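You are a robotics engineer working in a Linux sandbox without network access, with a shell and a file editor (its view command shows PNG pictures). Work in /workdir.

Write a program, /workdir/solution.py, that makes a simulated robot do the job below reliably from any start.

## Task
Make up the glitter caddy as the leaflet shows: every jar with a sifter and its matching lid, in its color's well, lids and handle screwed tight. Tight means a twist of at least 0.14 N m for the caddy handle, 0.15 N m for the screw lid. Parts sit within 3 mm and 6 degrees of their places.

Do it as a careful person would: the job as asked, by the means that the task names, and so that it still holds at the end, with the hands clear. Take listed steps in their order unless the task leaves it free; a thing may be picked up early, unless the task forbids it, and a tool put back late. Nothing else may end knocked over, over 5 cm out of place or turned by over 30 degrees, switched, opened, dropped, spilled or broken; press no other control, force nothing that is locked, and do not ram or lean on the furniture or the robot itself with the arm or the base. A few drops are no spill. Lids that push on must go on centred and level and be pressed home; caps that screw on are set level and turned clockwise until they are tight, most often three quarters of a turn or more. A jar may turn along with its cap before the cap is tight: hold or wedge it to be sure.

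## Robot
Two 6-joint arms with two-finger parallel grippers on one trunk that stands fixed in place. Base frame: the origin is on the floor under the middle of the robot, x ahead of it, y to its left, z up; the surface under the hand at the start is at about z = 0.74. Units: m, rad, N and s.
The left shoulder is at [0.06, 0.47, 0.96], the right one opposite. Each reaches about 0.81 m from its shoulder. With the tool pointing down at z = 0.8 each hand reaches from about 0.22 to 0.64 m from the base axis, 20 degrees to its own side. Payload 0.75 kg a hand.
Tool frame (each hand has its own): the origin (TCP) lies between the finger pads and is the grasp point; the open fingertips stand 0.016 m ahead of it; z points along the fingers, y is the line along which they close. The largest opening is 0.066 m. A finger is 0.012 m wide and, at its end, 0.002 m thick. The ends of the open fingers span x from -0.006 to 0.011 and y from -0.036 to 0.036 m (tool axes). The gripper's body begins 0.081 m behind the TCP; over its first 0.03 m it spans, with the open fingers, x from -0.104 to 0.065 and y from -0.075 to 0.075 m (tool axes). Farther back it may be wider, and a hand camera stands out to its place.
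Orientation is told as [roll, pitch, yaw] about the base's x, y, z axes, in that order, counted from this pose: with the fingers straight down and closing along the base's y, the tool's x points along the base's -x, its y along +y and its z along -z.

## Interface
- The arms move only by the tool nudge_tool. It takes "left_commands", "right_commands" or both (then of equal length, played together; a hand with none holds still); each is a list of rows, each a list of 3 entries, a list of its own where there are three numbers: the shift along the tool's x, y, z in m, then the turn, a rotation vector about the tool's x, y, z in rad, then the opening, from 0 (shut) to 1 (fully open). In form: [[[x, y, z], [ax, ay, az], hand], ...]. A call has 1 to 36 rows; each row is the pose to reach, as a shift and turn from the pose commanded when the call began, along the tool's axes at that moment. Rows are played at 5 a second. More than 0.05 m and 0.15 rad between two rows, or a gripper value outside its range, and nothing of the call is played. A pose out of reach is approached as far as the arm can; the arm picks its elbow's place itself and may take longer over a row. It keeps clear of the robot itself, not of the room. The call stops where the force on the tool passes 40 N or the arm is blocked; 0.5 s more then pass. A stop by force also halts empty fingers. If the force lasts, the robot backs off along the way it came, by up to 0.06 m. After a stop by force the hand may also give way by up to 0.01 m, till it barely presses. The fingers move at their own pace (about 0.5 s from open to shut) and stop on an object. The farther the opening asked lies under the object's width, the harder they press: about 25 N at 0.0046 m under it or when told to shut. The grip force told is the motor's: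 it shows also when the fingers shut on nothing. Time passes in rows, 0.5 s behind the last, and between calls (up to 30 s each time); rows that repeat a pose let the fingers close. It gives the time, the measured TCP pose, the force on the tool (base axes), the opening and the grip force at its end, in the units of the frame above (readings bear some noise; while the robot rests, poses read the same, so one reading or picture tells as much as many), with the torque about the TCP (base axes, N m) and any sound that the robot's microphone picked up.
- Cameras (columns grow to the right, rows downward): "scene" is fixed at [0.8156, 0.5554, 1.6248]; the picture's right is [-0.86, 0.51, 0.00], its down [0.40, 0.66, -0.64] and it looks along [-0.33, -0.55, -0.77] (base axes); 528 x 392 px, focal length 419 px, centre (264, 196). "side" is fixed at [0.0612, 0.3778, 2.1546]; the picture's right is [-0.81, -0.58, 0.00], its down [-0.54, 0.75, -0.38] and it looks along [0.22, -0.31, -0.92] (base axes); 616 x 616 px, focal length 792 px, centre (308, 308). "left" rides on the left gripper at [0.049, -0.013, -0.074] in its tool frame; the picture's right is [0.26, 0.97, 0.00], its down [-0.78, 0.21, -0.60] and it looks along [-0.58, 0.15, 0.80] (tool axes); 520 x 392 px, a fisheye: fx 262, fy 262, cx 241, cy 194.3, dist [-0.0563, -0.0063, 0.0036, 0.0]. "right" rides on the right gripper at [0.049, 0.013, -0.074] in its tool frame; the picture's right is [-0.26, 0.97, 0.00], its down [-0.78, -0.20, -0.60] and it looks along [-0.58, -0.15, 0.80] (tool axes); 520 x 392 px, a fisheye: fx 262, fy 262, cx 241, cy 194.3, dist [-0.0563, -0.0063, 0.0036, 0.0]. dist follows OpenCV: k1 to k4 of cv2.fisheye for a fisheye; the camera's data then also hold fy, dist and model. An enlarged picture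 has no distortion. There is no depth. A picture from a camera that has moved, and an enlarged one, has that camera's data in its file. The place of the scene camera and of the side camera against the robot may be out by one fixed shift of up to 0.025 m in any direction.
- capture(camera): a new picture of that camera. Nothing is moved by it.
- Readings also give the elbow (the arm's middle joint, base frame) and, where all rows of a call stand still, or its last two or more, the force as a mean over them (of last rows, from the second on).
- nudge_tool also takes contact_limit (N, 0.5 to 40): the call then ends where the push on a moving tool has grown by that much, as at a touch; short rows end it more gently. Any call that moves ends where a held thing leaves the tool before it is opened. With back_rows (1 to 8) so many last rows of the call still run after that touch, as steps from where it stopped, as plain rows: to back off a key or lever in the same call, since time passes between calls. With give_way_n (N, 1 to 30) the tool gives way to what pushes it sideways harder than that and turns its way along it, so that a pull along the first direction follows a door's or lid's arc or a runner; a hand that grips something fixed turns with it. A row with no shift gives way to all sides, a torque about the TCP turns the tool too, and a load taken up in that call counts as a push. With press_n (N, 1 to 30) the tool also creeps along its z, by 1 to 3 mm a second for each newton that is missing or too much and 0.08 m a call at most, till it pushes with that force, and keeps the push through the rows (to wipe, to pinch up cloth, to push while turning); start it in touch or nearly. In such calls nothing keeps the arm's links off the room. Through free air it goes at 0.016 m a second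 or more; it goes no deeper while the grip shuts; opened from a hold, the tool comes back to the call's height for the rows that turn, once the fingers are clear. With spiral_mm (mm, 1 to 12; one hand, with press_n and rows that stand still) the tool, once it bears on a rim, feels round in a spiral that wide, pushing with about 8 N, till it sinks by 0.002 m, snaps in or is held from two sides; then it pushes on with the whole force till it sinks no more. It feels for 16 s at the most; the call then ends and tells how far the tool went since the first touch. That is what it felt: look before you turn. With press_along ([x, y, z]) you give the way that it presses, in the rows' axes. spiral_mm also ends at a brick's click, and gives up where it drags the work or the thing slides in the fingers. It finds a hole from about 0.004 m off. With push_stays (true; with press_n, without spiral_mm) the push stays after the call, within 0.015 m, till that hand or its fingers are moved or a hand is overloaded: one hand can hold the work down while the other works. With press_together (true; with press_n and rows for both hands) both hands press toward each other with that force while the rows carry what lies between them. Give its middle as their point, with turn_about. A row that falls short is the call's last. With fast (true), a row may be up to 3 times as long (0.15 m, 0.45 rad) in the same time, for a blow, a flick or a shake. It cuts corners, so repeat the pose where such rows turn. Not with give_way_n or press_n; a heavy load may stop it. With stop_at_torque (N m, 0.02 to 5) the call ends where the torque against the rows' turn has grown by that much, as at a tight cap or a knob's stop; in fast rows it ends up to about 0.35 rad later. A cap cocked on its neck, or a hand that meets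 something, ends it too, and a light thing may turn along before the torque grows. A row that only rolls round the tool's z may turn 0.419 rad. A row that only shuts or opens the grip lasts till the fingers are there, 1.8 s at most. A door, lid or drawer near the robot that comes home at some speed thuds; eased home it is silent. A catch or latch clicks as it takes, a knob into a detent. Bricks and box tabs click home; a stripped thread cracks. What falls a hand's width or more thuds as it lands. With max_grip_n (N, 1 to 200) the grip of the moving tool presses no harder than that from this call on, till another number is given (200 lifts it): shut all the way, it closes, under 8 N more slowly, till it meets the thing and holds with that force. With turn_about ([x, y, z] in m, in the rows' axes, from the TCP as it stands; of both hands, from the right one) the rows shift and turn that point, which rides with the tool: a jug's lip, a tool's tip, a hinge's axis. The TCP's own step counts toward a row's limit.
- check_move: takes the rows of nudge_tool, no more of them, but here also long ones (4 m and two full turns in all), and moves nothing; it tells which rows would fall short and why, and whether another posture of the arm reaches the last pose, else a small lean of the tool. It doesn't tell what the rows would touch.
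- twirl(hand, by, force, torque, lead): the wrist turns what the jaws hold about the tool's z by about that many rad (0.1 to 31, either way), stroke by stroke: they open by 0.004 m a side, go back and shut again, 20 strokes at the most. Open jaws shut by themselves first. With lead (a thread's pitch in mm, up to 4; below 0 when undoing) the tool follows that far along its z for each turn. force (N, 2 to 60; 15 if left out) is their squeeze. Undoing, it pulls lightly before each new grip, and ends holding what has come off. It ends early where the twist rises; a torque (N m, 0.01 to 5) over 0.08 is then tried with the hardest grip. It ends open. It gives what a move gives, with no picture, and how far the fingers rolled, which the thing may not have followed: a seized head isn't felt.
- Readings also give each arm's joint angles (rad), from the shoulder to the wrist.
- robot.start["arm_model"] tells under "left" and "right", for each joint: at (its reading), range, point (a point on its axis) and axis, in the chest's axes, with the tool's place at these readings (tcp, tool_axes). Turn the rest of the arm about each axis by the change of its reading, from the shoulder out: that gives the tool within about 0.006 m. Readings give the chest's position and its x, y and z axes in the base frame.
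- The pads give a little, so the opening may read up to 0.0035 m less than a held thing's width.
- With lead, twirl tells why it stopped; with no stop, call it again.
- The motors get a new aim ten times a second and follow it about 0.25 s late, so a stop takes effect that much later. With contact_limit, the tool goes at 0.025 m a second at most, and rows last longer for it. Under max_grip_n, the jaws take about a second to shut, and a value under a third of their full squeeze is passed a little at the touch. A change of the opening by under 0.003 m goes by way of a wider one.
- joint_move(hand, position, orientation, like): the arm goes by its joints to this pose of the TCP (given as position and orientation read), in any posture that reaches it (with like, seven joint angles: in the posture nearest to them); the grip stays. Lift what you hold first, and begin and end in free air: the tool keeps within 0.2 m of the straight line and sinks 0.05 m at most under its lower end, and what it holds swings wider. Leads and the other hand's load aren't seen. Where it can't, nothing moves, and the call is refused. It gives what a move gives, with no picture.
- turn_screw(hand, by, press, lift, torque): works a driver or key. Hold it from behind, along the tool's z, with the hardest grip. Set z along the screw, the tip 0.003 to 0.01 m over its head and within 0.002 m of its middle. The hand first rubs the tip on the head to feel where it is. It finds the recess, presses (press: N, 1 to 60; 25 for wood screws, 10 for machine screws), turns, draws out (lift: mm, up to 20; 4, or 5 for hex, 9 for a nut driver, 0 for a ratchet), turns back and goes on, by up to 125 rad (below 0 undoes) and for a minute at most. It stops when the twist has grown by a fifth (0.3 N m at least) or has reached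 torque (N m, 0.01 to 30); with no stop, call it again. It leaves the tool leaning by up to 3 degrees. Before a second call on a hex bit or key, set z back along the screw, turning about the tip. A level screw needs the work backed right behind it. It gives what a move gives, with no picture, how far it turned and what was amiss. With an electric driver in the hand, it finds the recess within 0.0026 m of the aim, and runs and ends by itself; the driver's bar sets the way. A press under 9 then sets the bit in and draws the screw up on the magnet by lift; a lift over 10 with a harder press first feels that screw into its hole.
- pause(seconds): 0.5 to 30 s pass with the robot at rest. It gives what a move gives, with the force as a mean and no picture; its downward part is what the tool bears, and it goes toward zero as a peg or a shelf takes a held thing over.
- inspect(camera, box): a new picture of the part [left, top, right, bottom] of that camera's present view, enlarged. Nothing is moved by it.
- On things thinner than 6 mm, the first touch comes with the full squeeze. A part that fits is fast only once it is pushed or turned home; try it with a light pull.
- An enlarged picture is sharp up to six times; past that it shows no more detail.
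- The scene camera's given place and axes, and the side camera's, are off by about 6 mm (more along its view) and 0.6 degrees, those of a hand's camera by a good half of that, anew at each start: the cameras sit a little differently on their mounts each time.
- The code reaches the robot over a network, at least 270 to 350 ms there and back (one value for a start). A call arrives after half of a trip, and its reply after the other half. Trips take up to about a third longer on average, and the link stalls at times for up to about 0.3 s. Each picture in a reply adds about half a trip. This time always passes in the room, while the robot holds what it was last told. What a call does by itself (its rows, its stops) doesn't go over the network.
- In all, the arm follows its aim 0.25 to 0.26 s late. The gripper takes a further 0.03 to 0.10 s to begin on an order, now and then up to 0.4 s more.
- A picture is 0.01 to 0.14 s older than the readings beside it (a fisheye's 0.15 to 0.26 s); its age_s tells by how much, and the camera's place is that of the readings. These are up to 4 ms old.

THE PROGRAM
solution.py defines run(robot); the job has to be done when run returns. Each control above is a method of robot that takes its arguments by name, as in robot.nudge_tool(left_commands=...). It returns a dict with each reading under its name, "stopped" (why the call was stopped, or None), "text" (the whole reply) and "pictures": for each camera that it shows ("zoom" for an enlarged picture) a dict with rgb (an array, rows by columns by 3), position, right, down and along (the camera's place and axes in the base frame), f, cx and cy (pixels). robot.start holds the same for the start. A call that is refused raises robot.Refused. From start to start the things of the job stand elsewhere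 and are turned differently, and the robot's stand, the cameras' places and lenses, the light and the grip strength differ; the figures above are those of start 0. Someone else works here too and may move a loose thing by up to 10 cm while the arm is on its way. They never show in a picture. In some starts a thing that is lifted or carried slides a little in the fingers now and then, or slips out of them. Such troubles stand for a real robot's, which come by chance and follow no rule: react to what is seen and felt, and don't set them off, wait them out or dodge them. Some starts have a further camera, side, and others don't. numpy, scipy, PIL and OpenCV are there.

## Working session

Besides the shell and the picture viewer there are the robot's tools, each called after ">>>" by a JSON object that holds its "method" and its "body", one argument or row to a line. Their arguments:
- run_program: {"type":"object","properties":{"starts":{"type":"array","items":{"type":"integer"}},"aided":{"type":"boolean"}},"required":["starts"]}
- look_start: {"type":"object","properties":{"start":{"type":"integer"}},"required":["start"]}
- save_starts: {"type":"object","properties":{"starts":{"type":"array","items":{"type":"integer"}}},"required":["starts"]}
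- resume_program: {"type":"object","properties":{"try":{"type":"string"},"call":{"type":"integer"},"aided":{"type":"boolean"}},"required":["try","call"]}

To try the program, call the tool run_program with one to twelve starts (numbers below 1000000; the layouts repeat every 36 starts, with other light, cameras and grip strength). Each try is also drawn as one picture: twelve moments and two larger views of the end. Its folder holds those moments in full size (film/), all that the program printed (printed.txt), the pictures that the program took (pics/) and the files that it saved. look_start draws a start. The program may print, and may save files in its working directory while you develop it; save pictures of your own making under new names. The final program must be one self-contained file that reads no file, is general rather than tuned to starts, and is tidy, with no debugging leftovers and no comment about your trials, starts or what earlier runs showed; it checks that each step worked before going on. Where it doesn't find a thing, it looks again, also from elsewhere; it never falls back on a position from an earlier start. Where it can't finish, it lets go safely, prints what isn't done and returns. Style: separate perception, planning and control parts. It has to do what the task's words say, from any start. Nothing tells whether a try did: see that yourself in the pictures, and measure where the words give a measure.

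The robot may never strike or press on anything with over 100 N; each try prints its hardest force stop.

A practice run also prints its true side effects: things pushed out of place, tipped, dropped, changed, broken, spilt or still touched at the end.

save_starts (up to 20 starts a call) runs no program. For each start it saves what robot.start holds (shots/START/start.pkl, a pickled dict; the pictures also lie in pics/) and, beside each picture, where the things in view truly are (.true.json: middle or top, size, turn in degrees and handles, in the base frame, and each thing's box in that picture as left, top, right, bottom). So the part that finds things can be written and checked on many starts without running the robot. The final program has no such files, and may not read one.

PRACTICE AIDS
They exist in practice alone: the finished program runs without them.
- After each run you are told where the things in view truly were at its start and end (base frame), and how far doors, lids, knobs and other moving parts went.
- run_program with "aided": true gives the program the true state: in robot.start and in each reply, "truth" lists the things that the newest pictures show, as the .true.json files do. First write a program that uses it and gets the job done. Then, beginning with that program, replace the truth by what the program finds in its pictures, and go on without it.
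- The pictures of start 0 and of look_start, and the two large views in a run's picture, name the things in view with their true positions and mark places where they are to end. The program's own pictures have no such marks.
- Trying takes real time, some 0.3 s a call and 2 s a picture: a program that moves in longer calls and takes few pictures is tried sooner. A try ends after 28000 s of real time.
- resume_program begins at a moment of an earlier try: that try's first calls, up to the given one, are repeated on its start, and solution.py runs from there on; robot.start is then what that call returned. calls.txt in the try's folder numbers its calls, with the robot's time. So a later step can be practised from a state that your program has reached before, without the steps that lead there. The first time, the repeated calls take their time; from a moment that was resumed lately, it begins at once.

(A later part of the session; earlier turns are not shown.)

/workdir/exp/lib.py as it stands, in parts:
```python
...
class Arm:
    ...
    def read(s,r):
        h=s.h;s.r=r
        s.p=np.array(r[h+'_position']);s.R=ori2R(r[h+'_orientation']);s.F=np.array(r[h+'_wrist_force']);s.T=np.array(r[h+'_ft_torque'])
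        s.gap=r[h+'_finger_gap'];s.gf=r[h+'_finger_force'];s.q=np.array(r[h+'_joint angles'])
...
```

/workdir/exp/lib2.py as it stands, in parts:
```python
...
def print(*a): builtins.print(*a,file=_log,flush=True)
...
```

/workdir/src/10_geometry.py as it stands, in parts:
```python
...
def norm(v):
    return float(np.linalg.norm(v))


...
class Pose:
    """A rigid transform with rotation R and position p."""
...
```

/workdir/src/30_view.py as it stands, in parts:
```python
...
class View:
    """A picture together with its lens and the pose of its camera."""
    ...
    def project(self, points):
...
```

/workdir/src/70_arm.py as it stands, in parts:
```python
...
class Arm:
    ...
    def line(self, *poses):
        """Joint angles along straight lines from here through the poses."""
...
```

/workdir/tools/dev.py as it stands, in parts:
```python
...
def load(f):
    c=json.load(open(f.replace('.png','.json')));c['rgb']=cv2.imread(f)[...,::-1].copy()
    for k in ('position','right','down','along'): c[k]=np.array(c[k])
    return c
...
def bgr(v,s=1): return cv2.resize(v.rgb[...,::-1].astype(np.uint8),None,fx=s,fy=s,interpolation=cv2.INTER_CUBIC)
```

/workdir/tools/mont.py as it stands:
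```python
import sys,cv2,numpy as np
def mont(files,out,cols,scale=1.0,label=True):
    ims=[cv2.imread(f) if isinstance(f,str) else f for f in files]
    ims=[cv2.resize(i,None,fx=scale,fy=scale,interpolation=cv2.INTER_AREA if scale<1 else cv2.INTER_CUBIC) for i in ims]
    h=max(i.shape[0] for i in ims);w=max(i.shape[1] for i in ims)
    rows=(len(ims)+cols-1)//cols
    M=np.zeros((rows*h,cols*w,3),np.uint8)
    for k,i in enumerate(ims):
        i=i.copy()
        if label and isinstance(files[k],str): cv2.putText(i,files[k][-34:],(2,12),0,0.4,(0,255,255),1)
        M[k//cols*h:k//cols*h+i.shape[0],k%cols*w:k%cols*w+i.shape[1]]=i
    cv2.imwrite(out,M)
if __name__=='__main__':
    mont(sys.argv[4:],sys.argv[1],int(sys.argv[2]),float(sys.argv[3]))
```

```bash
cd /workdir && cat src/32_fit.py src/34_caddy.py src/44_calibration.py
```

```text
# ======================================================================
# Perception: fitting the outline of a known shape to a picture
# ======================================================================

@dataclass
class Outline:
    """Points on the edge of a painted area, with the edge's run and its outer side."""
    points: np.ndarray
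    tangents: np.ndarray
    outward: np.ndarray
    paints: np.ndarray

    def __getitem__(self, keep):
        return Outline(self.points[keep], self.tangents[keep], self.outward[keep], self.paints[keep])


class Turned:
    """A solid of revolution, given as (radius, height) pairs in millimetres."""

    def __init__(self, *profile):
        self.radii, self.heights = np.array(profile, float).T / 1000
        self.length = self.heights[-1]
        self.radius = self.radii.max()

    def holds(self, points, margin=0.0):
        height = points[..., 2]
        inside = np.hypot(points[..., 0], points[..., 1]) < np.interp(height, self.heights, self.radii) + margin
        return inside & (height > self.heights[0] - margin) & (height < self.length + margin)

    def crossed(self, eye, points, margin=0.0, beyond=True):
        """Whether the line of sight to each point (and on, if beyond) runs through the solid."""
        sight = unit(points - eye)
        reach = math.hypot(self.radius, self.length / 2) + margin
        depth = (sight @ (UP * self.length / 2 - eye))[:, None] + np.arange(-reach, reach, 0.001)
        inside = self.holds(eye + depth[..., None] * sight[:, None], margin)
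        if not beyond:
            inside &= depth < np.linalg.norm(points - eye, axis=1)[:, None]
        return inside.any(axis=1)

    def outline(self, eye, paint, spacing=0.0015):
        points, tangents, outward = [], [], []
        for radius, height in zip(self.radii, self.heights):
            radial = heading(np.arange(0, 2 * math.pi, spacing / radius))
            points.append(radius * radial + UP * height)
            tangents.append(np.cross(UP, radial))
            outward.append(radial + UP * (height / self.length - 0.5))
        for i in range(len(self.radii) - 1):
            (r0, r1), (h0, h1) = self.radii[i:i + 2], self.heights[i:i + 2]
            slope = (r1 - r0) / (h1 - h0)
            cosine = (r0 + slope * (eye[2] - h0)) / max(math.hypot(eye[0], eye[1]), 1e-6)
            if abs(cosine) < 1:
                shares = np.linspace(0, 1, int((h1 - h0) / spacing) + 3)[1:-1, None]
                for side in (-1, 1):
                    radial = heading(bearing(eye) + side * math.acos(cosine))
                    run = (r1 - r0) * radial + (h1 - h0) * UP
                    points.append(r0 * radial + h0 * UP + shares * run)
                    tangents.append(np.tile(unit(run), (len(shares), 1)))
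                    outward.append(np.tile(unit(radial - slope * UP), (len(shares), 1)))
        points, tangents, outward = (np.concatenate(x) for x in (points, tangents, outward))
        across = unit(np.cross(tangents, points - eye))
        across *= np.where(np.sum(across * outward, axis=1) < 0, -1, 1)[:, None]
        free = ~(self.crossed(eye, points + 0.0003 * across) | self.crossed(eye, points + 0.0012 * across))
        return Outline(points, tangents, across, np.full(len(points), paint))[free]


def ring_outline(count=48):
    """The outer edges of the caddy's five painted rings."""
    radial = np.tile(heading(np.arange(count) * 2 * math.pi / count), (5, 1))
    centres = np.repeat([well_centre(colour) for colour in COLOURS], count, axis=0)
    return Outline(centres + RING_RADII[1] * radial, np.cross(UP, radial), radial, np.repeat(COLOURS, count))


def trace_edges(view, outline, pose, reach):
    """Searches across the outline for where each paint ends.

    Returns the pixels found, the search directions, whether each point could
    be seen at all and whether it has a clear edge."""
    pixels = view.project(pose @ outline.points)
    run = unit(view.project(pose @ (outline.points + 1e-4 * outline.tangents)) - pixels)
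    normals = run[:, ::-1] * [1, -1]
    away = view.project(pose @ (outline.points + 1e-4 * outline.outward)) - pixels
    normals *= np.where(np.sum(normals * away, axis=1) < 0, -1, 1)[:, None]

    scale = view.scale(pose.p)
    width = int(np.clip(0.0018 * scale, 2, 7))
    span = max(2, int(reach * scale))
    offsets = np.arange(-span - width - 4, span + width + 5)
    lines = pixels[:, None] + offsets[:, None] * normals[:, None]
    strength = np.zeros(lines.shape[:2], np.float32)
    for paint in set(outline.paints):
        chosen = outline.paints == paint
        strength[chosen] = view.sample(view.strengths[paint], lines[chosen])
    drop = ndimage.correlate1d(strength, np.r_[np.ones(width), 0, -np.ones(width)] / width, axis=1)
    nearness = np.where(np.abs(offsets) <= span, 1 - 0.4 * (offsets / span) ** 2, np.nan)
    best = np.nanargmax(drop * nearness + 1e-4 * nearness, axis=1)
    rows = np.arange(len(best))

    colours = view.sample(view.smooth, lines[rows[:, None], best[:, None] + np.arange(-3, 5)])
    slope = np.linalg.norm(np.diff(colours, axis=1), axis=2) ** 3 + 1e-6
    fine = offsets[best] + slope @ np.arange(-2.5, 4) / slope.sum(axis=1)
    found = pixels + fine[:, None] * normals

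    seen = view.shows(pixels, 4) & (view.sample(view.blind, pixels) < 0.5)
    clear = (drop[rows, best] > 0.06) & view.shows(found, 4) & (view.sample(view.blind, found + 2 * normals) < 0.5)
    return found, normals, seen, clear


@dataclass
class Fit:
    pose: Pose
    support: float  # share of the visible outline that lies on an edge
    visible: float  # share of the outline that the picture shows


def fit_outline(view, shape, pose, reaches, prior=None):
    """Moves a pose till shape(eye), its outline, lies on the picture's edges.

    prior(pose) may add residuals, in standard deviations."""
    for reach in reaches:
        outline = shape(pose.inverse() @ view.pose.p)
        if len(outline.points) < 12:
            return Fit(pose, 0.0, 0.0)
        found, normals, seen, clear = trace_edges(view, outline, pose, reach)
        if clear.sum() < 12:
            return Fit(pose, 0.0, float(seen.mean()))
        scale = view.scale(pose.p)
        middle = outline.points.mean(axis=0)

        def moved(step):
            R = rotation(step[3:])
            return pose @ Pose(R, middle - R @ middle + step[:3])

        def residuals(step):
            trial = moved(step)
            misses = np.sum((view.project(trial @ outline.points) - found) * normals, axis=1)
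            return np.r_[misses, step[:3] / 0.01, step[3:] / 0.15, prior(trial) if prior else []]

        step, count = np.zeros(6), len(found)
        jacobian = np.column_stack([residuals(d) - residuals(step) for d in 1e-5 * np.eye(6)]) / 1e-5
        for softness in (1.0, 0.5, 0.25, 0.15, 0.15):
            error = residuals(step)
            tolerance = max(0.7, softness * reach * scale)
            weights = np.ones(len(error))
            weights[:count] = 0.25 * clear / (1 + (error[:count] / tolerance) ** 2) ** 2 / tolerance
            weighted = jacobian.T * weights
            step = step - np.linalg.solve(weighted @ jacobian, weighted @ error)
        on_edge = clear & seen & (np.abs(residuals(step)[:count]) < max(1.0, 0.0004 * scale))
        pose = moved(step)
    return Fit(pose, on_edge.sum() / max(1, seen.sum()), float(seen.mean()))


def level_grid(xs, ys, z):
    x, y = np.meshgrid(xs, ys, indexing="ij")
    return np.stack([x, y, np.full_like(x, z)], -1)


def find_caddy(view, z):
    """Looks for the five rings anywhere on the level z; gives a rough pose."""
    cell = 0.004
    grid = level_grid(np.arange(0.15, 0.80, cell), np.arange(-0.55, 0.55, cell), z)
    pixels = view.project(grid)
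    disc = cv2.getStructuringElement(cv2.MORPH_ELLIPSE, (15, 15)).astype(np.float32)
    maps = [np.sqrt(np.abs(cv2.filter2D(np.minimum(view.sample(view.strengths[colour], pixels), 0.2) * view.shows(pixels), -1, disc)))
            for colour in COLOURS]
    best = (-1.0, None)
    for yaw in np.radians(np.arange(0, 360, 5)):
        turn = rotation(UP * yaw)
        total = sum(np.roll(paint, np.rint(-(turn @ well_centre(colour))[:2] / cell).astype(int), (0, 1))
                    for colour, paint in zip(COLOURS, maps))
        if total.max() > best[0]:
            best = (total.max(), Pose(turn, grid[np.unravel_index(total.argmax(), total.shape)]))
    return best[1]


# ======================================================================
# Perception: where the hands and their cameras truly are
# ======================================================================

class HandEye:
    """An arm's joint offsets and the seat of its camera on the gripper."""

    SPREAD = np.r_[[0.01] * 3, [0.06] * 3, [0.003] * 3, [0.005] * 3]

    def __init__(self, chain):
        self.chain = chain
        self.errors = np.zeros(12)
        self.mounts = []

    @property
    def offsets(self):
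        return self.errors[:6]

    @property
    def mount(self):
        """The camera's pose in the tool's frame."""
        return Pose().stepped(np.median(self.mounts, axis=0)).stepped(self.errors[6:])

    def view(self, picture, motors):
        view = View(picture)
        view.eye, view.motors = self, motors
        view.told_mount = self.chain.forward(motors).inverse() @ view.told_pose
        self.mounts.append(Pose().step_to(view.told_mount))
        view.pose = self.camera(view, self.errors)
        return view

    def camera(self, view, errors):
        return self.chain.forward(view.motors + errors[:6]) @ view.told_mount.stepped(errors[6:])

    def sensitivity(self, joints, point):
        """How each error shifts and turns a thing seen at this point."""
        tool, axes, pivots = self.chain.links(joints)
        camera = tool @ self.mount
        axes = np.r_[axes, np.zeros((3, 3)), camera.R.T]
        shifts = np.cross(axes, point - np.r_[pivots, [camera.p] * 6])
        shifts[6:9] = camera.R.T
        return np.r_[shifts.T, axes.T]


def calibrate(eyes, sightings):
    """Sets the eyes' errors so that all sightings (view, caddy's pose in the camera) agree.

    Returns the caddy's pose."""
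    first = sightings[0][0].pose @ sightings[0][1]
    level = Pose(rotation(UP * bearing(first.R[:, 0])), first.p)
    noise = np.r_[[0.0004] * 3, [0.003] * 3]

    def errors_of(values):
        return {eye: values[6 + 12 * i:18 + 12 * i] * HandEye.SPREAD for i, eye in enumerate(eyes)}

    def residuals(values):
        caddy, errors = level.stepped(values[:6] * 0.01), errors_of(values)
        misses = [caddy.step_to(view.eye.camera(view, errors[view.eye]) @ seen) / noise for view, seen in sightings]
        return np.r_[np.ravel(misses), values[3:5] * 10, values[6:]]

    start = np.r_[np.zeros(6), np.ravel([eye.errors / HandEye.SPREAD for eye in eyes])]
    values = least_squares(residuals, start, loss="soft_l1", f_scale=2.0, ftol=1e-5).x
    for eye, errors in errors_of(values).items():
        eye.errors = errors
    return level.stepped(values[:6] * 0.01 * [1, 1, 1, 0, 0, 1])
```

```bash
cd /workdir && cat src/50_chain.py src/70_arm.py exp/lib2.py exp/e8.py tools/dev.py
```

```text
# ======================================================================
# Planning: the arm's kinematics
# ======================================================================

class Chain:
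    """Waist, shoulder, elbow and a roll-pitch-roll wrist, sized from the robot's own model."""

    TOOL_IN_WRIST = np.array([[0.0, 0.0, 1.0], [0.0, 1.0, 0.0], [-1.0, 0.0, 0.0]])

    def __init__(self, model, chest):
        moving = [0, 1, 3, 4, 5, 6]
        at, points = np.array(model["at"])[moving], np.array(model["point"])[moving]
        upper = points[2] - points[1]
        self.shoulder = points[1] + chest
        self.upper = norm(upper)
        self.fore = norm(points[4] - points[2])
        self.hand = norm(model["tcp"] - points[4])
        self.handedness = model["axis"][0][2]
        self.crank = math.atan2(upper[2], upper @ heading(self.handedness * at[0])) + at[1]
        self.limits = np.array(model["range"])[moving] + [0.1, -0.1]
        self.limits[3] = (-1.9, 1.9)
        self.limits[4, 0] = 0.25

    def links(self, joints):
        """The tool's pose, and each joint's axis and a point on it."""
        R, axes = np.eye(3), []
        for index, angle in zip((2, 1, 1, 0, 1, 0), joints - [0, 0, math.pi / 2, 0, 0, 0]):
            axes.append(R[:, index])
            R = R @ rotation(np.eye(3)[index] * angle)
        rise = self.crank - joints[1]
        elbow = self.shoulder + self.upper * (math.cos(rise) * heading(joints[0]) + math.sin(rise) * UP)
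        wrist = elbow + self.fore * axes[3]
        tool = Pose(R @ self.TOOL_IN_WRIST, wrist + self.hand * axes[5])
        return tool, np.array(axes), np.array([self.shoulder, self.shoulder, elbow, wrist, wrist, wrist])

    def forward(self, joints):
        return self.links(joints)[0]

    def stretch(self, pose):
        """The wrist's distance from the shoulder, as a share of the arm's length."""
        return norm(pose.p - self.hand * pose.z - self.shoulder) / (self.upper + self.fore)

    def inverse(self, pose):
        """The joint angles for a pose, whether or not they are allowed."""
        x, y, z = pose.p - self.hand * pose.z - self.shoulder
        span = min(math.hypot(x, y, z), self.upper + self.fore - 1e-6)
        at_shoulder = math.acos(min(1.0, (self.upper**2 + span**2 - self.fore**2) / (2 * self.upper * span)))
        at_elbow = math.acos(min(1.0, (self.upper**2 + self.fore**2 - span**2) / (2 * self.upper * self.fore)))
        waist, rise = math.atan2(y, x), math.atan2(z, math.hypot(x, y)) + at_shoulder
        droop = math.pi - at_elbow - rise
        M = (rotation(UP * waist) @ rotation([0, droop, 0])).T @ pose.R @ self.TOOL_IN_WRIST.T
        return np.array([waist, self.crank - rise, droop - self.crank + rise + math.pi / 2,
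                         math.atan2(M[1, 0], -M[2, 0]), math.acos(min(1.0, M[0, 0])), math.atan2(M[0, 1], M[0, 2])])

    def reaches(self, pose):
        if not 0.25 < self.stretch(pose) < 0.975:
            return False
        joints = self.inverse(pose)
        return bool(np.all((joints > self.limits[:, 0]) & (joints < self.limits[:, 1])))


def joint_steps(start, end, step):
    return list(np.linspace(start, end, 2 + int(np.abs(end - start).max() / step))[1:])


# ======================================================================
# Control: one arm
# ======================================================================

class Arm:
    """Moves one hand through true poses, allowing for its joints' offsets, sag and friction."""

    FULL_GAP = 0.066
    ROWS_PER_CALL = 36

    def __init__(self, robot, side):
        self.robot, self.side = robot, side
        self.chain = Chain(robot.start["arm_model"][side], np.round(robot.start["chest position"], 3))
        self.eye = HandEye(self.chain)
        self.opening = 1.0
        self.command = None  # the motors' aim, unknown after a stop or a move by feel
        self._read(robot.start)
        self.eye.view(robot.start["pictures"][side], self.motors)

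    def _read(self, reply):
        turn = Rotation.from_euler("xyz", reply[f"{self.side}_orientation"]).as_matrix()
        self.motors = self.chain.inverse(Pose(turn @ TOOL_DOWN, reply[f"{self.side}_position"]))
        self.gap = reply[f"{self.side}_finger_gap"]
        self.force = np.array(reply[f"{self.side}_wrist_force"])
        self.torque = np.array(reply[f"{self.side}_ft_torque"])
        self.text = reply["text"]

    @property
    def joints(self):
        return self.motors + self.eye.offsets

    @property
    def pose(self):
        return self.chain.forward(self.joints)

    def _nudge(self, steps, **options):
        rows = [[step[:3].tolist(), step[3:].tolist(), self.opening] for step in steps]
        reply = self.robot.nudge_tool(**{f"{self.side}_commands": rows}, **options)
        self._read(reply)
        if reply["stopped"] or "out of reach" in reply["text"]:
            self.command = None
        return not reply["stopped"]

    def _lag_limits(self, motors):
        """How far each joint trails its command while its angle rises, and while it falls."""
        load = norm((self.chain.links(motors)[2][3] - self.chain.shoulder)[:2]) / 0.52
        return (np.radians([-0.1, 1.3 * load - 0.85, 0.0, -0.12, -0.15, -0.15]),
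                np.radians([0.1, 1.9 * load**2, 0.4, 0.12, 0.25, 0.1]))

    def _commands(self, path):
        """Motor commands that take up each joint's slack along a path of true joint angles."""
        motors, lag = self.motors, self.motors - self.command
        for joints in path:
            change = joints - self.eye.offsets - motors
            motors = motors + change
            slack = np.where(change > 0, *self._lag_limits(motors)) - lag
            rate = np.where(slack * change < 0, 5.0, 0.1) * np.abs(change)
            lag = lag + np.clip(slack, -rate, rate)
            yield motors - lag

    def jump(self, pose):
        """A move by the joints, after which the motors' aim is known again."""
        command = self.chain.inverse(pose) - self.eye.offsets
        aim, sign = self.chain.forward(command), self.chain.handedness
        reply = self.robot.joint_move(
            hand=self.side, position=aim.p.tolist(),
            orientation=Rotation.from_matrix(aim.R @ TOOL_DOWN).as_euler("xyz").tolist(),
            like=np.insert(command * [sign, 1, 1, sign, 1, sign], 2, 0.0).tolist())
        self._read(reply)
        self.command = None if reply["stopped"] else command

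    def follow(self, path, stride=0.04, **options):
        """Goes through true joint angles and eases into the last; False if it was stopped."""
        stops = [self.command]
        for command in self._commands(path):
            stops += joint_steps(stops[-1], command, 0.04)
        poses = [self.chain.forward(stop) for stop in stops]
        steps = np.array([a.step_to(b) for a, b in zip(poses, poses[1:])])
        lengths = np.maximum(np.linalg.norm(steps[:, :3], axis=1) / stride, np.linalg.norm(steps[:, 3:], axis=1) / 0.12)
        marks = np.r_[0, np.cumsum(lengths + 1e-6)]
        to_go = np.r_[np.arange(0.9, marks[-1], 1.0)[::-1], [d for d in (0.35, 0.1) if d < marks[-1]], 0]
        rows = list(np.column_stack([np.interp(marks[-1] - to_go, marks, joint) for joint in np.transpose(stops)]))
        while rows:
            aim = self.chain.forward(self.command)
            steps = [aim.step_to(self.chain.forward(row)) for row in rows[:self.ROWS_PER_CALL]]
            steps = list(itertools.takewhile(lambda step: norm(step[3:]) < 2.0, steps))
            self.command, rows = rows[len(steps) - 1], rows[len(steps):]
            self._nudge(steps, **options)
            if self.command is None:
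                return False
        return True

    def line(self, *poses):
        """Joint angles along straight lines from here through the poses."""
        path = []
        for a, b in zip((self.pose, *poses), poses):
            step = a.step_to(b)
            count = 1 + int(max(norm(step[:3]) / 0.015, norm(step[3:]) / 0.1))
            path += [self.chain.inverse(a.toward(b, (i + 1) / count)) for i in range(count)]
        return path

    def settle(self, pose, across=0.001, along=0.002, tries=4):
        """Corrects small misses till the hand rests at the pose."""
        for attempt in range(tries + 1):
            miss = self.pose.p - pose.p
            if norm(miss[:2]) < across and abs(miss[2]) < along:
                return True
            if attempt == tries or not self.follow([self.chain.inverse(pose)], stride=0.01):
                return False

    def grip(self, gap, force=None):
        self.opening = min(1.0, gap / self.FULL_GAP)
        self._nudge([np.zeros(6)] * 2, **({"max_grip_n": force} if force else {}))

    def capture(self):
        return self.eye.view(self.robot.capture(camera=self.side)["pictures"][self.side], self.motors)

    def zoom(self, point, radius):
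        """An enlarged picture of what lies within the radius of a point."""
        lens = View(self.robot.start["pictures"][self.side], self.pose @ self.eye.mount)
        half = min(radius * lens.scale(point), lens.height / 2)
        middle = np.clip(lens.project(point), half, np.array([lens.width, lens.height]) - half)
        reply = self.robot.inspect(camera=self.side, box=[int(v) for v in np.r_[middle - half, middle + half]])
        return self.eye.view(reply["pictures"]["zoom"], self.motors)


import builtins,pickle,time
np.set_printoptions(precision=2,suppress=True,linewidth=200)
_log=open('log.txt','w')
def print(*a): builtins.print(*a,file=_log,flush=True)
class Spy:
    def __init__(s,robot): s.rb=robot;s.start=robot.start;s.Refused=robot.Refused;s.truth=robot.start.get('truth');s.n=0
    def __getattr__(s,name):
        def f(**k):
            r=getattr(s.rb,name)(**k);s.n+=1
            if r.get('truth'): s.truth=r['truth']
            h=k.get('hand') or ('left' if 'left_commands' in k else 'right' if 'right_commands' in k else None)
            o={a:b for a,b in k.items() if a not in('left_commands','right_commands','position','orientation','like','hand')}
            if h and h+'_position' in r:
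                ex=[l for l in r['text'].split('\n') if not l.startswith(('left_','right_','chest','time_s','left joints','right joints','stopped'))]
                print(' #%d'%s.n,name[:5],h[0],len(k.get(h+'_commands',[])),o or '','t%.0f'%r['time_s'],np.round(np.array(r[h+'_position'])*1000,1),'F',np.round(r[h+'_wrist_force']),'T',np.array(r[h+'_ft_torque']),'gap %.1f/%.0f'%(r[h+'_finger_gap']*1000,r[h+'_finger_force']),(r['stopped'] or '')[:70],ex or '')
            return r
        return f
def ts(t): return '%s %s yaw %s tilt %s'%(t['name'][-6:],t['centre'],t['yaw'],t['tilt'])
def views_for(arm,C,count):
    ch=arm.chain;az=bearing(C-ch.shoulder);cands=[]
    for pitch,roll,spin,dist in itertools.product((0,.35,.7,1.0),(-.35,0,.35),(-1.6,-.8,0,.8,1.6),(.2,.28,.36)):
        R=tool_axes(az,pitch)@rotation([roll,0,0])@rotation([0,0,spin]);m=arm.eye.mount
        T=Pose(R,C-R@(m.p+dist*unit(m.z+.6*UP)))
        if ch.reaches(T) and .86<T.p[2]<1.1 and T.p[0]<C[0]+.02 and unit((T@m).p-C)[2]>.6:
            q=ch.inverse(T);J=np.c_[arm.eye.sensitivity(q,C)*HandEye.SPREAD,np.diag([.05,.05,.05,0,0,.1])]/np.r_[[.0004]*3,[.003]*3][:,None]
            cands.append((q,J.T@J))
    H=np.eye(18);out=[]
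    for k in range(count):
        q,h=cands.pop(int(np.argmax([np.linalg.slogdet(H+c[1])[1] for c in cands])));H=H+h;out.append(q)
    print(len(cands),np.sqrt(np.diag(np.linalg.inv(H)))[:12]*HandEye.SPREAD*np.r_[[57.3]*6,[1000]*3,[57.3]*3])
    return sorted(out,key=lambda q:q[5])
def jpath(a,b): return list(np.linspace(a,b,2+int(np.abs(a-b).max()/.1))[1:])
def travel(arm,T,z=.92,above=.0):
    if arm.command is None: arm.jump(arm.pose.raised(.01))
    A=arm.pose;A=A.raised(max(0,z-A.p[2]));B=T.raised(max(0,z-T.p[2]));ch=arm.chain
    def pull(P):
        s=ch.stretch(P)
        if s>.975: w=P.p-ch.hand*P.z-ch.shoulder;h=math.sqrt((.975*.606)**2-w[2]**2);P=P.shifted(unit(w*[1,1,0])*(h-norm(w[:2])))
        return P
    A=pull(A);B=pull(B)
    return arm.follow(arm.line(A)+jpath(ch.inverse(A),ch.inverse(B))+[ch.inverse(B.toward(T,k/6)) for k in range(1,7)])
def park(arm):
    s=arm.chain.shoulder;travel(arm,Pose(tool_axes(0),[.36,s[1],1.0]),1.0)
def setup(robot,file=None):
    rb=Spy(robot);L,R=Arm(rb,'left'),Arm(rb,'right')
    if file is not None:
        L.eye.errors,R.eye.errors=np.array(file);return rb,L,R
    b=rb.truth[0];R0=rotation([0,0,np.radians(b['yaw']+90)]);C=Pose(R0,np.array(b['centre'])+[0,0,.005]-.0059*R0[:,0]);S=[];o=ring_outline()
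    park(R)
    for a in (L,R):
        if a.command is None: a.jump(a.pose)
        for q in views_for(a,C.p,6):
            a.follow(jpath(a.joints,q));v=a.zoom(C.p,.12)
            F=fit_outline(v,lambda e:o,find_caddy(v,.77),[.012,.008,.005,.003,.002,.0015,.0015]);print('sup',F.support,F.visible)
            if F.support>.7: S.append((v,v.pose.inverse()@F.pose))
        park(a)
    t=time.time();P=calibrate([L.eye,R.eye],S);print('cal',time.time()-t,C.step_to(P)*[1e3,1e3,1e3,57,57,57])
    for v,s in S: print(P.step_to(v.eye.camera(v,v.eye.errors)@s)*[1e3,1e3,1e3,57,57,57])
    for a in (L,R): print(a.eye.errors*np.r_[[57.3]*6,[1000]*3,[57.3]*3])
    print('CAL=',[np.round(a.eye.errors,5).tolist() for a in (L,R)])
    return rb,L,R
def caddy(rb):
    b=rb.truth[0];R0=rotation([0,0,np.radians(b['yaw']+90)]);return Pose(R0,np.array(b['centre'])+[0,0,.005]-.0059*R0[:,0])
CAL18=[[0.00784, 0.00092, -0.00278, -0.05385, -0.01833, -0.02445, 0.0001, -0.00045, 0.00376, 0.00335, 0.00068, -0.00043], [0.00306, 0.00576, -0.00564, -0.04774, 0.04602, -0.06931, -0.00159, -0.00048, -0.00238, 0.00395, 0.003, 7e-05]]
G=Pose(rotation([0,0,np.radians(-.85)]),[-.001,0,0])
def tp(rb,i): return G@np.array(rb.truth[i]['centre'])
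def down(a,P,yaw=0,pitch=0): return Pose(tool_axes(bearing(P-a.chain.shoulder)+yaw,pitch),P)
def pick(rb,a,i,dz,yaw=0,force=25,gap=.066):
    T=down(a,tp(rb,i)+UP*dz,yaw);a.opening=gap/.066
    travel(a,T.raised(.05));a.follow(a.line(T.raised(.004)),stride=.012);a.settle(T,.0015);print('at',(a.pose.p-T.p)*1000)
    a.grip(0,force);print('rel',(tp(rb,i)-a.pose.p)*1000,ts(rb.truth[i]))
    a.follow(a.line(T.raised(.07)),stride=.02);print('rel',(tp(rb,i)-a.pose.p)*1000,ts(rb.truth[i]))
def bring(rb,a,i,P,yaw=0,gap=.003):
    """held thing's centre to P+gap"""
    rel=a.pose.inverse()@tp(rb,i);T=down(a,P,yaw);T=T.shifted(-T.R@rel)
    travel(a,T.raised(.03));rel=a.pose.inverse()@tp(rb,i);T=down(a,P,yaw);T=T.shifted(-T.R@rel)
    a.zoom(a.pose.p+.02*a.pose.z,.07)
    a.follow(a.line(T.raised(gap+.002)),stride=.008);a.settle(T.raised(gap));print('miss',(tp(rb,i)-P)*1000,ts(rb.truth[i]))
    return T
def press(a,n=8,**k):
    a._nudge([np.zeros(6)]*n,**k);a.command=None
def leave(a,gap=.058):
    a.grip(gap);a._nudge([np.array([0,0,-.02*k,0,0,0]) for k in (1,2,3,4)]);a.command=None
def look_pose(a,P,dist,slant=0.15):
    m=a.eye.mount;az=bearing(P-a.chain.shoulder)
    for p in np.arange(slant,1.2,.05):
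        R=tool_axes(az,p-.27);T=Pose(R,P-R@(m.p+dist*unit(m.z+1.3*UP)))
        if a.chain.reaches(T): return T
def run(robot):
    rb,L,R=setup(robot);D=[]
    def keep(v,tag,P): D.append(dict(tag=tag,P=P,R=v.pose.R,p=v.pose.p,told=v.told_pose.p,f=v.f,truth=rb.truth))
    for a,ys in ((L,(.40,.15)),(R,(-.48,-.27,-.06))):
        pts=[(.36,y) for y in ys]+[(.62,y) for y in ys[::-1]]
        for x,y in pts:
            P=np.array([x,y,.76]);T=look_pose(a,P,.42);a.follow(jpath(a.joints,a.chain.inverse(T)));keep(a.zoom(P,.18),'survey',P)
            if x>.5: keep(a.capture(),'wide',P)
        for i,t in sorted(enumerate(rb.truth),key=lambda e:-abs(e[1]['centre'][1])):
            P=np.array(t['centre'])
            if i and (P[1]>0)==(a is L):
                for p in np.arange(0,1.2,.05):
                    T=down(a,P+UP*t['size'][2]/2*np.cos(np.radians(t['tilt'])),np.random.uniform(-1,1)*(p==0),p);T=T.shifted(-.08*T.z)
                    if a.chain.reaches(T): break
                travel(a,T);keep(a.zoom(P,.09 if 'handle' in t['name'] else .06),t['name'],P)
        park(a)
    pickle.dump(D,open('data.pkl','wb'))
    if abs(rb.truth[0]['centre'][0]-.506)<.0005:
        T=Pose(tool_axes(-1.2,1.2),[.28,.12,.95]);L.jump(T)
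        for yaw,g in ((-1.2+np.pi,.066),(-1.2+np.pi/2,.066),(-1.2,.02)):
            R.opening=g/.066;travel(R,Pose(tool_axes(yaw),[.385,-.15,.87]));v=L.zoom(R.pose.p+UP*.09,.15);keep(v,'grip',(R.pose.R,R.pose.p))
        pickle.dump(D,open('data.pkl','wb'))
import sys,glob,json,pickle,os
sys.path.insert(0,'/workdir/tools')
for _f in sorted(glob.glob('/workdir/src/*.py')): exec(compile(open(_f).read(),_f,'exec'))
from mont import mont
np.set_printoptions(precision=2,suppress=True,linewidth=200)
def load(f):
    c=json.load(open(f.replace('.png','.json')));c['rgb']=cv2.imread(f)[...,::-1].copy()
    for k in ('position','right','down','along'): c[k]=np.array(c[k])
    return c
def dots(im,uv,col=(0,0,255),s=1,r=1):
    for u,v in uv:
        if np.isfinite(u+v) and abs(u)<5000 and abs(v)<5000: cv2.circle(im,(int(((u+.5)*s-.5)*8),int(((v+.5)*s-.5)*8)),r*6,col,-1,cv2.LINE_AA,3)
    return im
def bgr(v,s=1): return cv2.resize(v.rgb[...,::-1].astype(np.uint8),None,fx=s,fy=s,interpolation=cv2.INTER_CUBIC)
```

```bash
cd /workdir && ls runs/021_start18/pics | grep png | tr '\n' ' '; cat tools/mont.py; python3 -c "
import pickle,numpy as np
D=pickle.load(open('runs/021_start18/data.pkl','rb'))
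for d in D: print(d['tag'],round(d['f']),np.round(d['p'],3))
print(D[0]['truth'][:3])
"; cat runs/021_start18/pics/$(ls runs/021_start18/pics | grep json | tail -1)
```

```text
000_left.png 000_right.png 000_scene.png 000_side.png 006_zoom.png 008_zoom.png 011_zoom.png 013_zoom.png 017_zoom.png 020_zoom.png 027_zoom.png 029_zoom.png 033_zoom.png 036_zoom.png 039_zoom.png 041_zoom.png 045_zoom.png 048_zoom.png 050_zoom.png 051_left.png 054_zoom.png 055_left.png 057_zoom.png 060_zoom.png 062_zoom.png 065_zoom.png 067_zoom.png 070_zoom.png 074_zoom.png 076_zoom.png 078_zoom.png 081_zoom.png 082_right.png 084_zoom.png 085_right.png 088_zoom.png 089_right.png 091_zoom.png 094_zoom.png 096_zoom.png 099_zoom.png 101_zoom.png 104_zoom.png 106_zoom.png 110_zoom.png 112_zoom.png 117_zoom.png 120_zoom.png 123_zoom.png import sys,cv2,numpy as np
def mont(files,out,cols,scale=1.0,label=True):
    ims=[cv2.imread(f) if isinstance(f,str) else f for f in files]
    ims=[cv2.resize(i,None,fx=scale,fy=scale,interpolation=cv2.INTER_AREA if scale<1 else cv2.INTER_CUBIC) for i in ims]
    h=max(i.shape[0] for i in ims);w=max(i.shape[1] for i in ims)
    rows=(len(ims)+cols-1)//cols
    M=np.zeros((rows*h,cols*w,3),np.uint8)
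    for k,i in enumerate(ims):
        i=i.copy()
        if label and isinstance(files[k],str): cv2.putText(i,files[k][-34:],(2,12),0,0.4,(0,255,255),1)
        M[k//cols*h:k//cols*h+i.shape[0],k%cols*w:k%cols*w+i.shape[1]]=i
    cv2.imwrite(out,M)
if __name__=='__main__':
    mont(sys.argv[4:],sys.argv[1],int(sys.argv[2]),float(sys.argv[3]))
survey 409 [0.294 0.385 1.171]
survey 409 [0.296 0.173 1.172]
survey 412 [0.448 0.213 1.137]
wide 262 [0.448 0.213 1.137]
survey 412 [0.495 0.385 1.159]
wide 262 [0.495 0.385 1.159]
sealed glitter jar 594 [0.399 0.369 0.953]
sealed glitter jar 601 [0.257 0.305 0.954]
sealed glitter jar 596 [0.353 0.272 0.954]
sealed glitter jar 599 [0.51  0.248 0.955]
sifter 535 [0.291 0.187 0.914]
sifter 535 [0.348 0.082 0.915]
survey 410 [ 0.3   -0.45   1.172]
survey 412 [ 0.292 -0.281  1.173]
survey 412 [ 0.289 -0.11   1.17 ]
survey 412 [ 0.427 -0.166  1.116]
wide 262 [ 0.427 -0.166  1.116]
survey 412 [ 0.475 -0.29   1.153]
wide 262 [ 0.475 -0.29   1.153]
survey 412 [ 0.498 -0.449  1.158]
wide 262 [ 0.498 -0.449  1.158]
sifter 566 [ 0.514 -0.423  0.92 ]
screw lid 568 [ 0.3   -0.431  0.925]
screw lid 571 [ 0.399 -0.394  0.926]
caddy handle 433 [ 0.548 -0.379  1.017]
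screw lid 563 [ 0.621 -0.32   0.891]
sifter 558 [ 0.271 -0.247  0.92 ]
screw lid 564 [ 0.543 -0.19   0.928]
sifter 554 [ 0.295 -0.23   0.919]
sealed glitter jar 620 [ 0.256 -0.078  0.959]
grip 505 [0.236 0.193 0.93 ]
grip 503 [0.236 0.193 0.929]
grip 506 [0.236 0.194 0.929]
[{'name': 'caddy base', 'centre': [0.506, -0.061, 0.765], 'size': [0.194, 0.188, 0.034], 'yaw': -87.0, 'tilt': 0, 'foot_top_z': [0.748, 0.782]}, {'name': 'sifter', 'centre': [0.324, 0.15, 0.756], 'size': [0.036, 0.036, 0.016], 'yaw': 66.0, 'tilt': 0, 'foot_top_z': [0.748, 0.763]}, {'name': 'sealed glitter jar', 'centre': [0.306, 0.316, 0.776], 'size': [0.044, 0.044, 0.056], 'yaw': -90.0, 'tilt': 0, 'foot_top_z': [0.748, 0.804]}]
{"position": [0.2314, 0.1957, 0.9276], "right": [0.9037, 0.3829, -0.1915], "down": [0.0736, 0.3018, 0.9506], "along": [0.4217, -0.8731, 0.2445], "f": 506.0, "cx": 325.7, "cy": 398.3, "age_s": 0.196}
```

```bash
cd /workdir && F=$(ls runs/021_start18/pics/*.png | tail -3); python3 tools/mont.py view/a.png 3 0.8 $F; cat runs/021_start18/calls.txt | tail -20
```

```text
79 141.4 s inspect
80 144.1 s nudge_tool
81 144.4 s inspect
82 148.8 s nudge_tool
83 149.2 s inspect
84 153.2 s nudge_tool
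85 153.6 s inspect
86 158.4 s nudge_tool
87 160.4 s nudge_tool
88 160.9 s inspect
89 165.1 s nudge_tool
90 165.5 s inspect
91 169.9 s nudge_tool
92 173.8 s joint_move
93 178.7 s nudge_tool
94 179.0 s inspect
95 183.8 s nudge_tool
96 184.2 s inspect
97 189.0 s nudge_tool
98 189.3 s inspect
```

View /workdir/view/a.png

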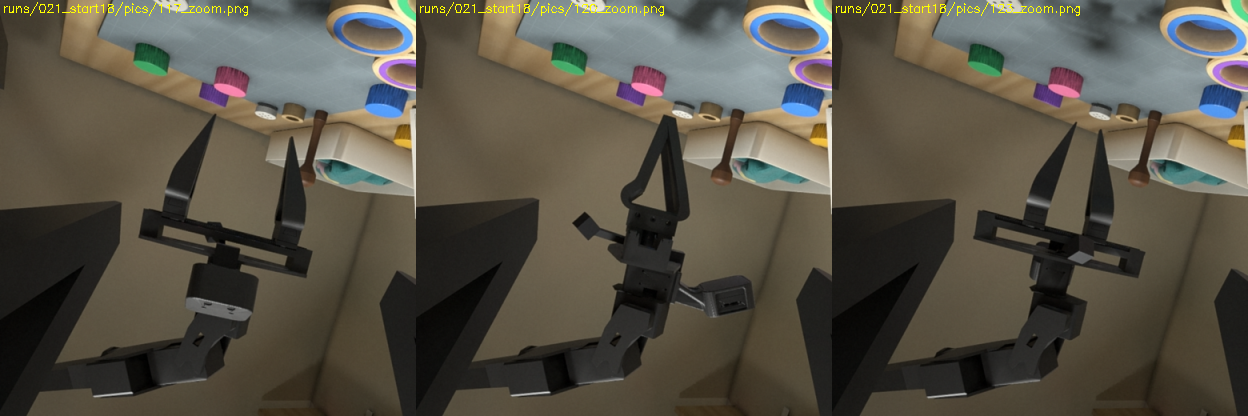

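```bash
cd /workdir && cat > tools/data.py <<'E'
exec(open('/workdir/tools/dev.py').read())
def dataset(s,run='021'):
    d='/workdir/runs/%s_start%d'%(run,s);D=pickle.load(open(d+'/data.pkl','rb'))
    fs=sorted(glob.glob(d+'/pics/*.png'));fs=[f for f in fs if '/000_' not in f]
    fs=fs[len(fs)-len(D):]
    for e,f in zip(D,fs):
        c=load(f);assert norm(c['position']-e['told'])<1e-3,(f,c['position'],e['told'])
        e['pic']=c;e['view']=View(c,Pose(e['R'],e['p']));e['file']=f
    return D
E
cat > tools/g1.py <<'E'
exec(open('/workdir/tools/data.py').read())
D=[d for d in dataset(18) if d['tag']=='grip'];ims=[]
for d,ax in zip(D[:2],(1,0)):
    v=d['view'];T=Pose(*d['P']);im=bgr(v,1.7);im=(255*(im/255)**.55).astype(np.uint8)
    def P(u,z): p=np.zeros(3);p[ax]=u;p[2]=z;return tuple(((v.project(T@p)+.5)*1.7).astype(int))
    for u in np.arange(-.12,.121,.02): cv2.line(im,P(u,.02),P(u,-.2),(0,255,255) if abs(u)>.001 else (0,0,255),1);cv2.putText(im,'%d'%round(u*1000),P(u,.025),0,.35,(0,0,255))
    for z in np.arange(-.2,.021,.02): cv2.line(im,P(-.12,z),P(.12,z),(0,255,255) if abs(z)>.001 else (0,0,255),1)
    ims.append(im)
mont(ims,'view/a.png',2)
E
python3 tools/g1.py
```

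```text
(no output)
```

View /workdir/view/a.png

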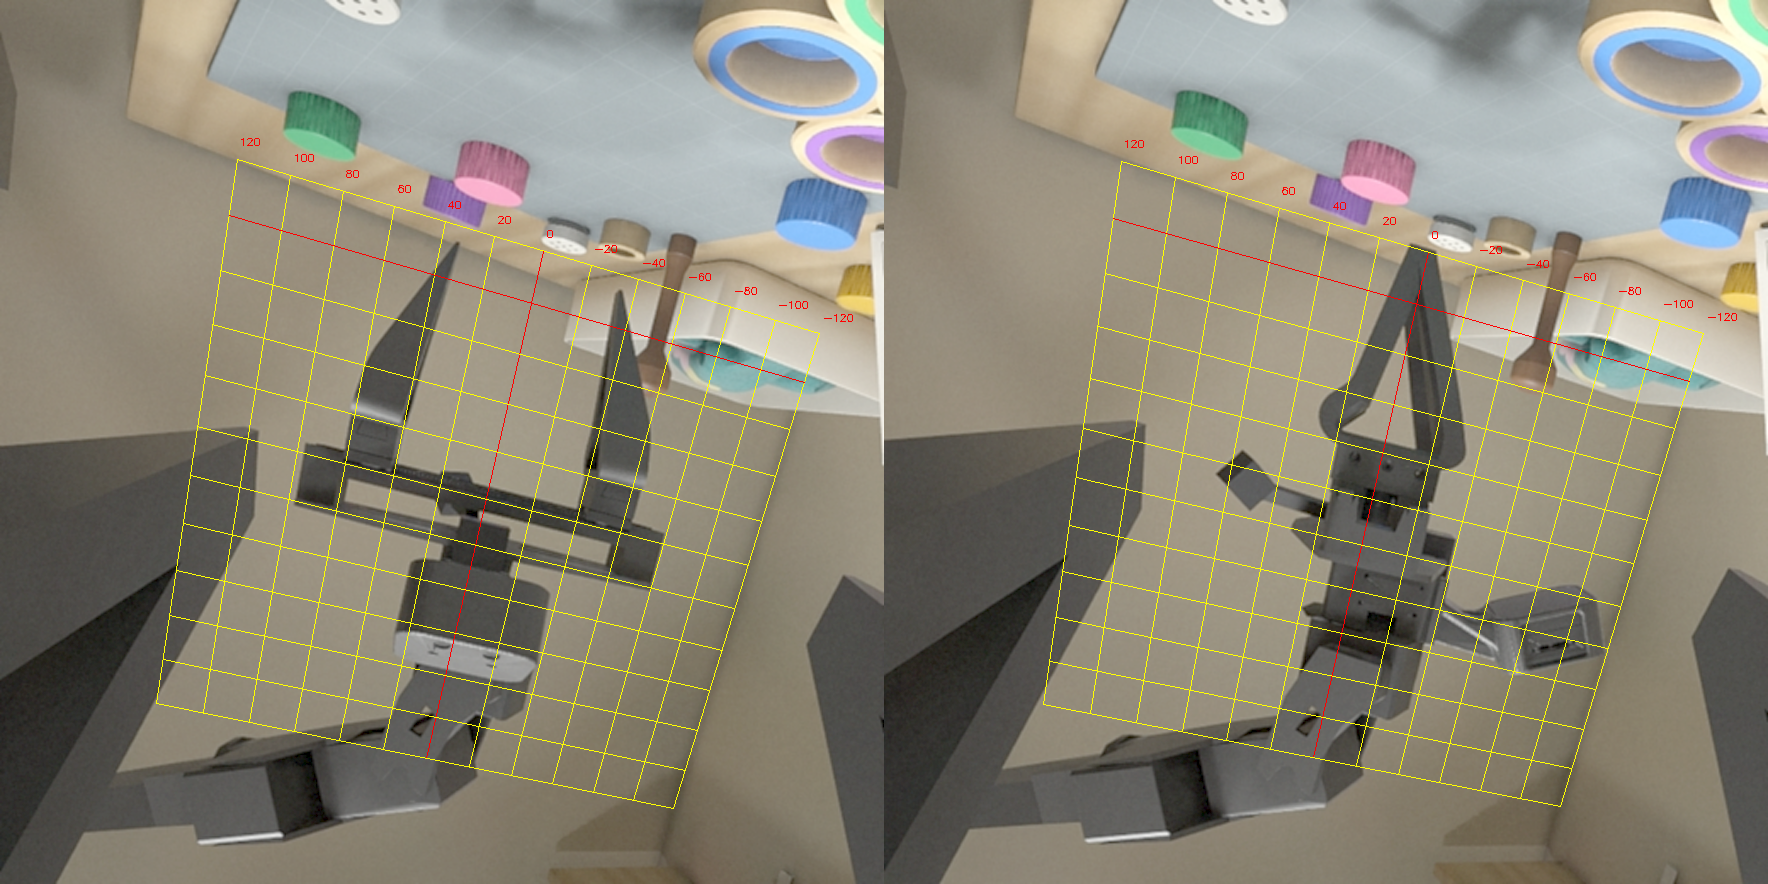

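```bash
cd /workdir
cat > tools/show.py <<'E'
exec(open('/workdir/tools/data.py').read())
s=int(sys.argv[1]);tag=sys.argv[2]
D=[d for d in dataset(s) if (d['tag']==tag or (tag=='part' and d['tag'] not in('survey','wide','grip')))]
mont([d['file'] for d in D],'view/a.png',int(sys.argv[3]),float(sys.argv[4]))
E
python3 tools/show.py 4 survey 4 0.9
```

```text
(no output)
```

View /workdir/view/a.png

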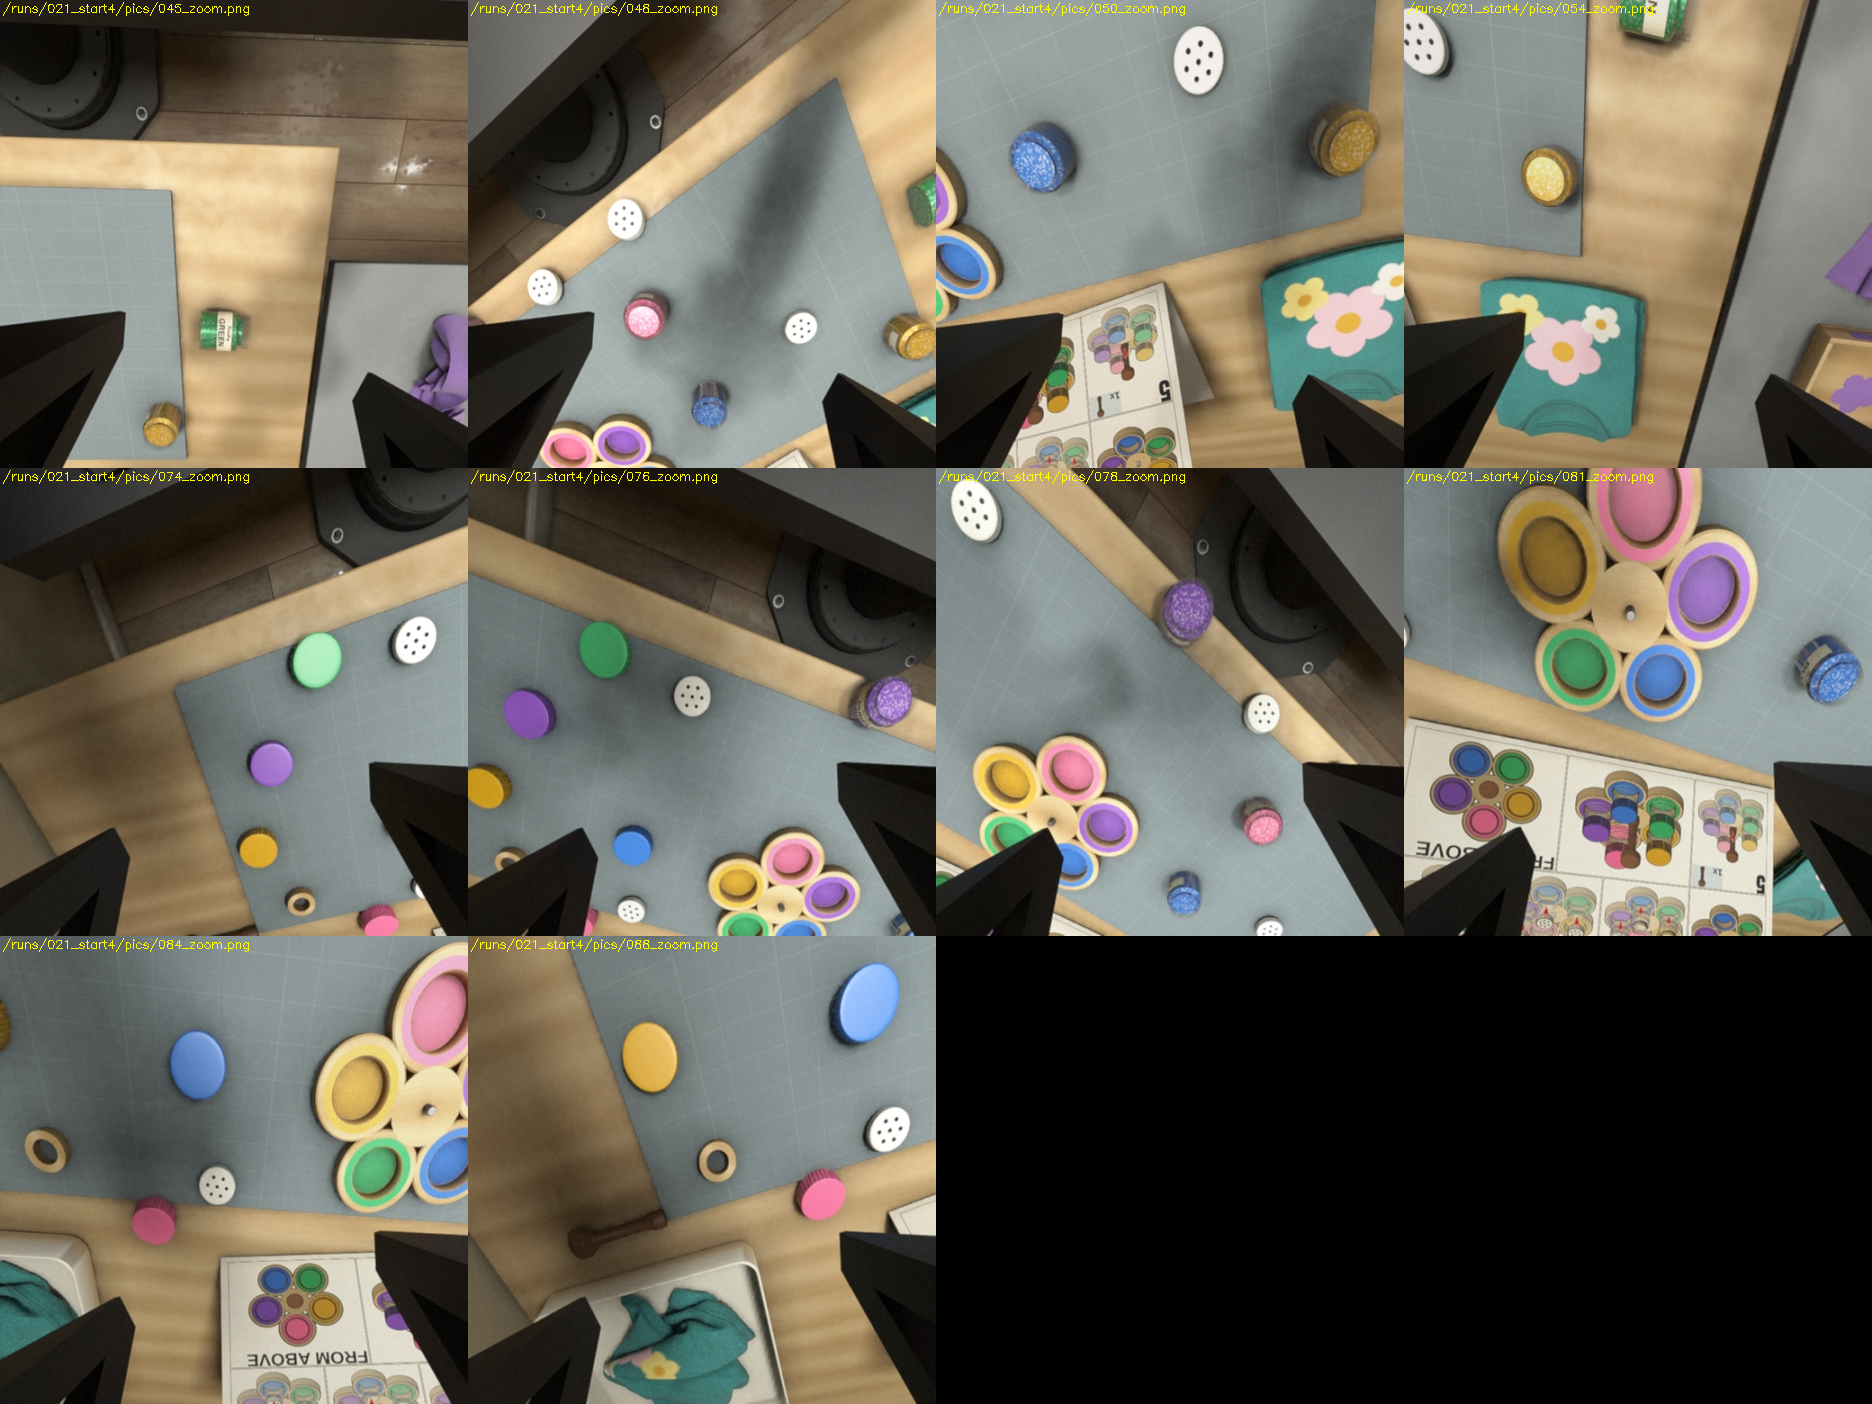

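```bash
cd /workdir && python3 tools/show.py 4 part 5 0.72
```

```text
(no output)
```

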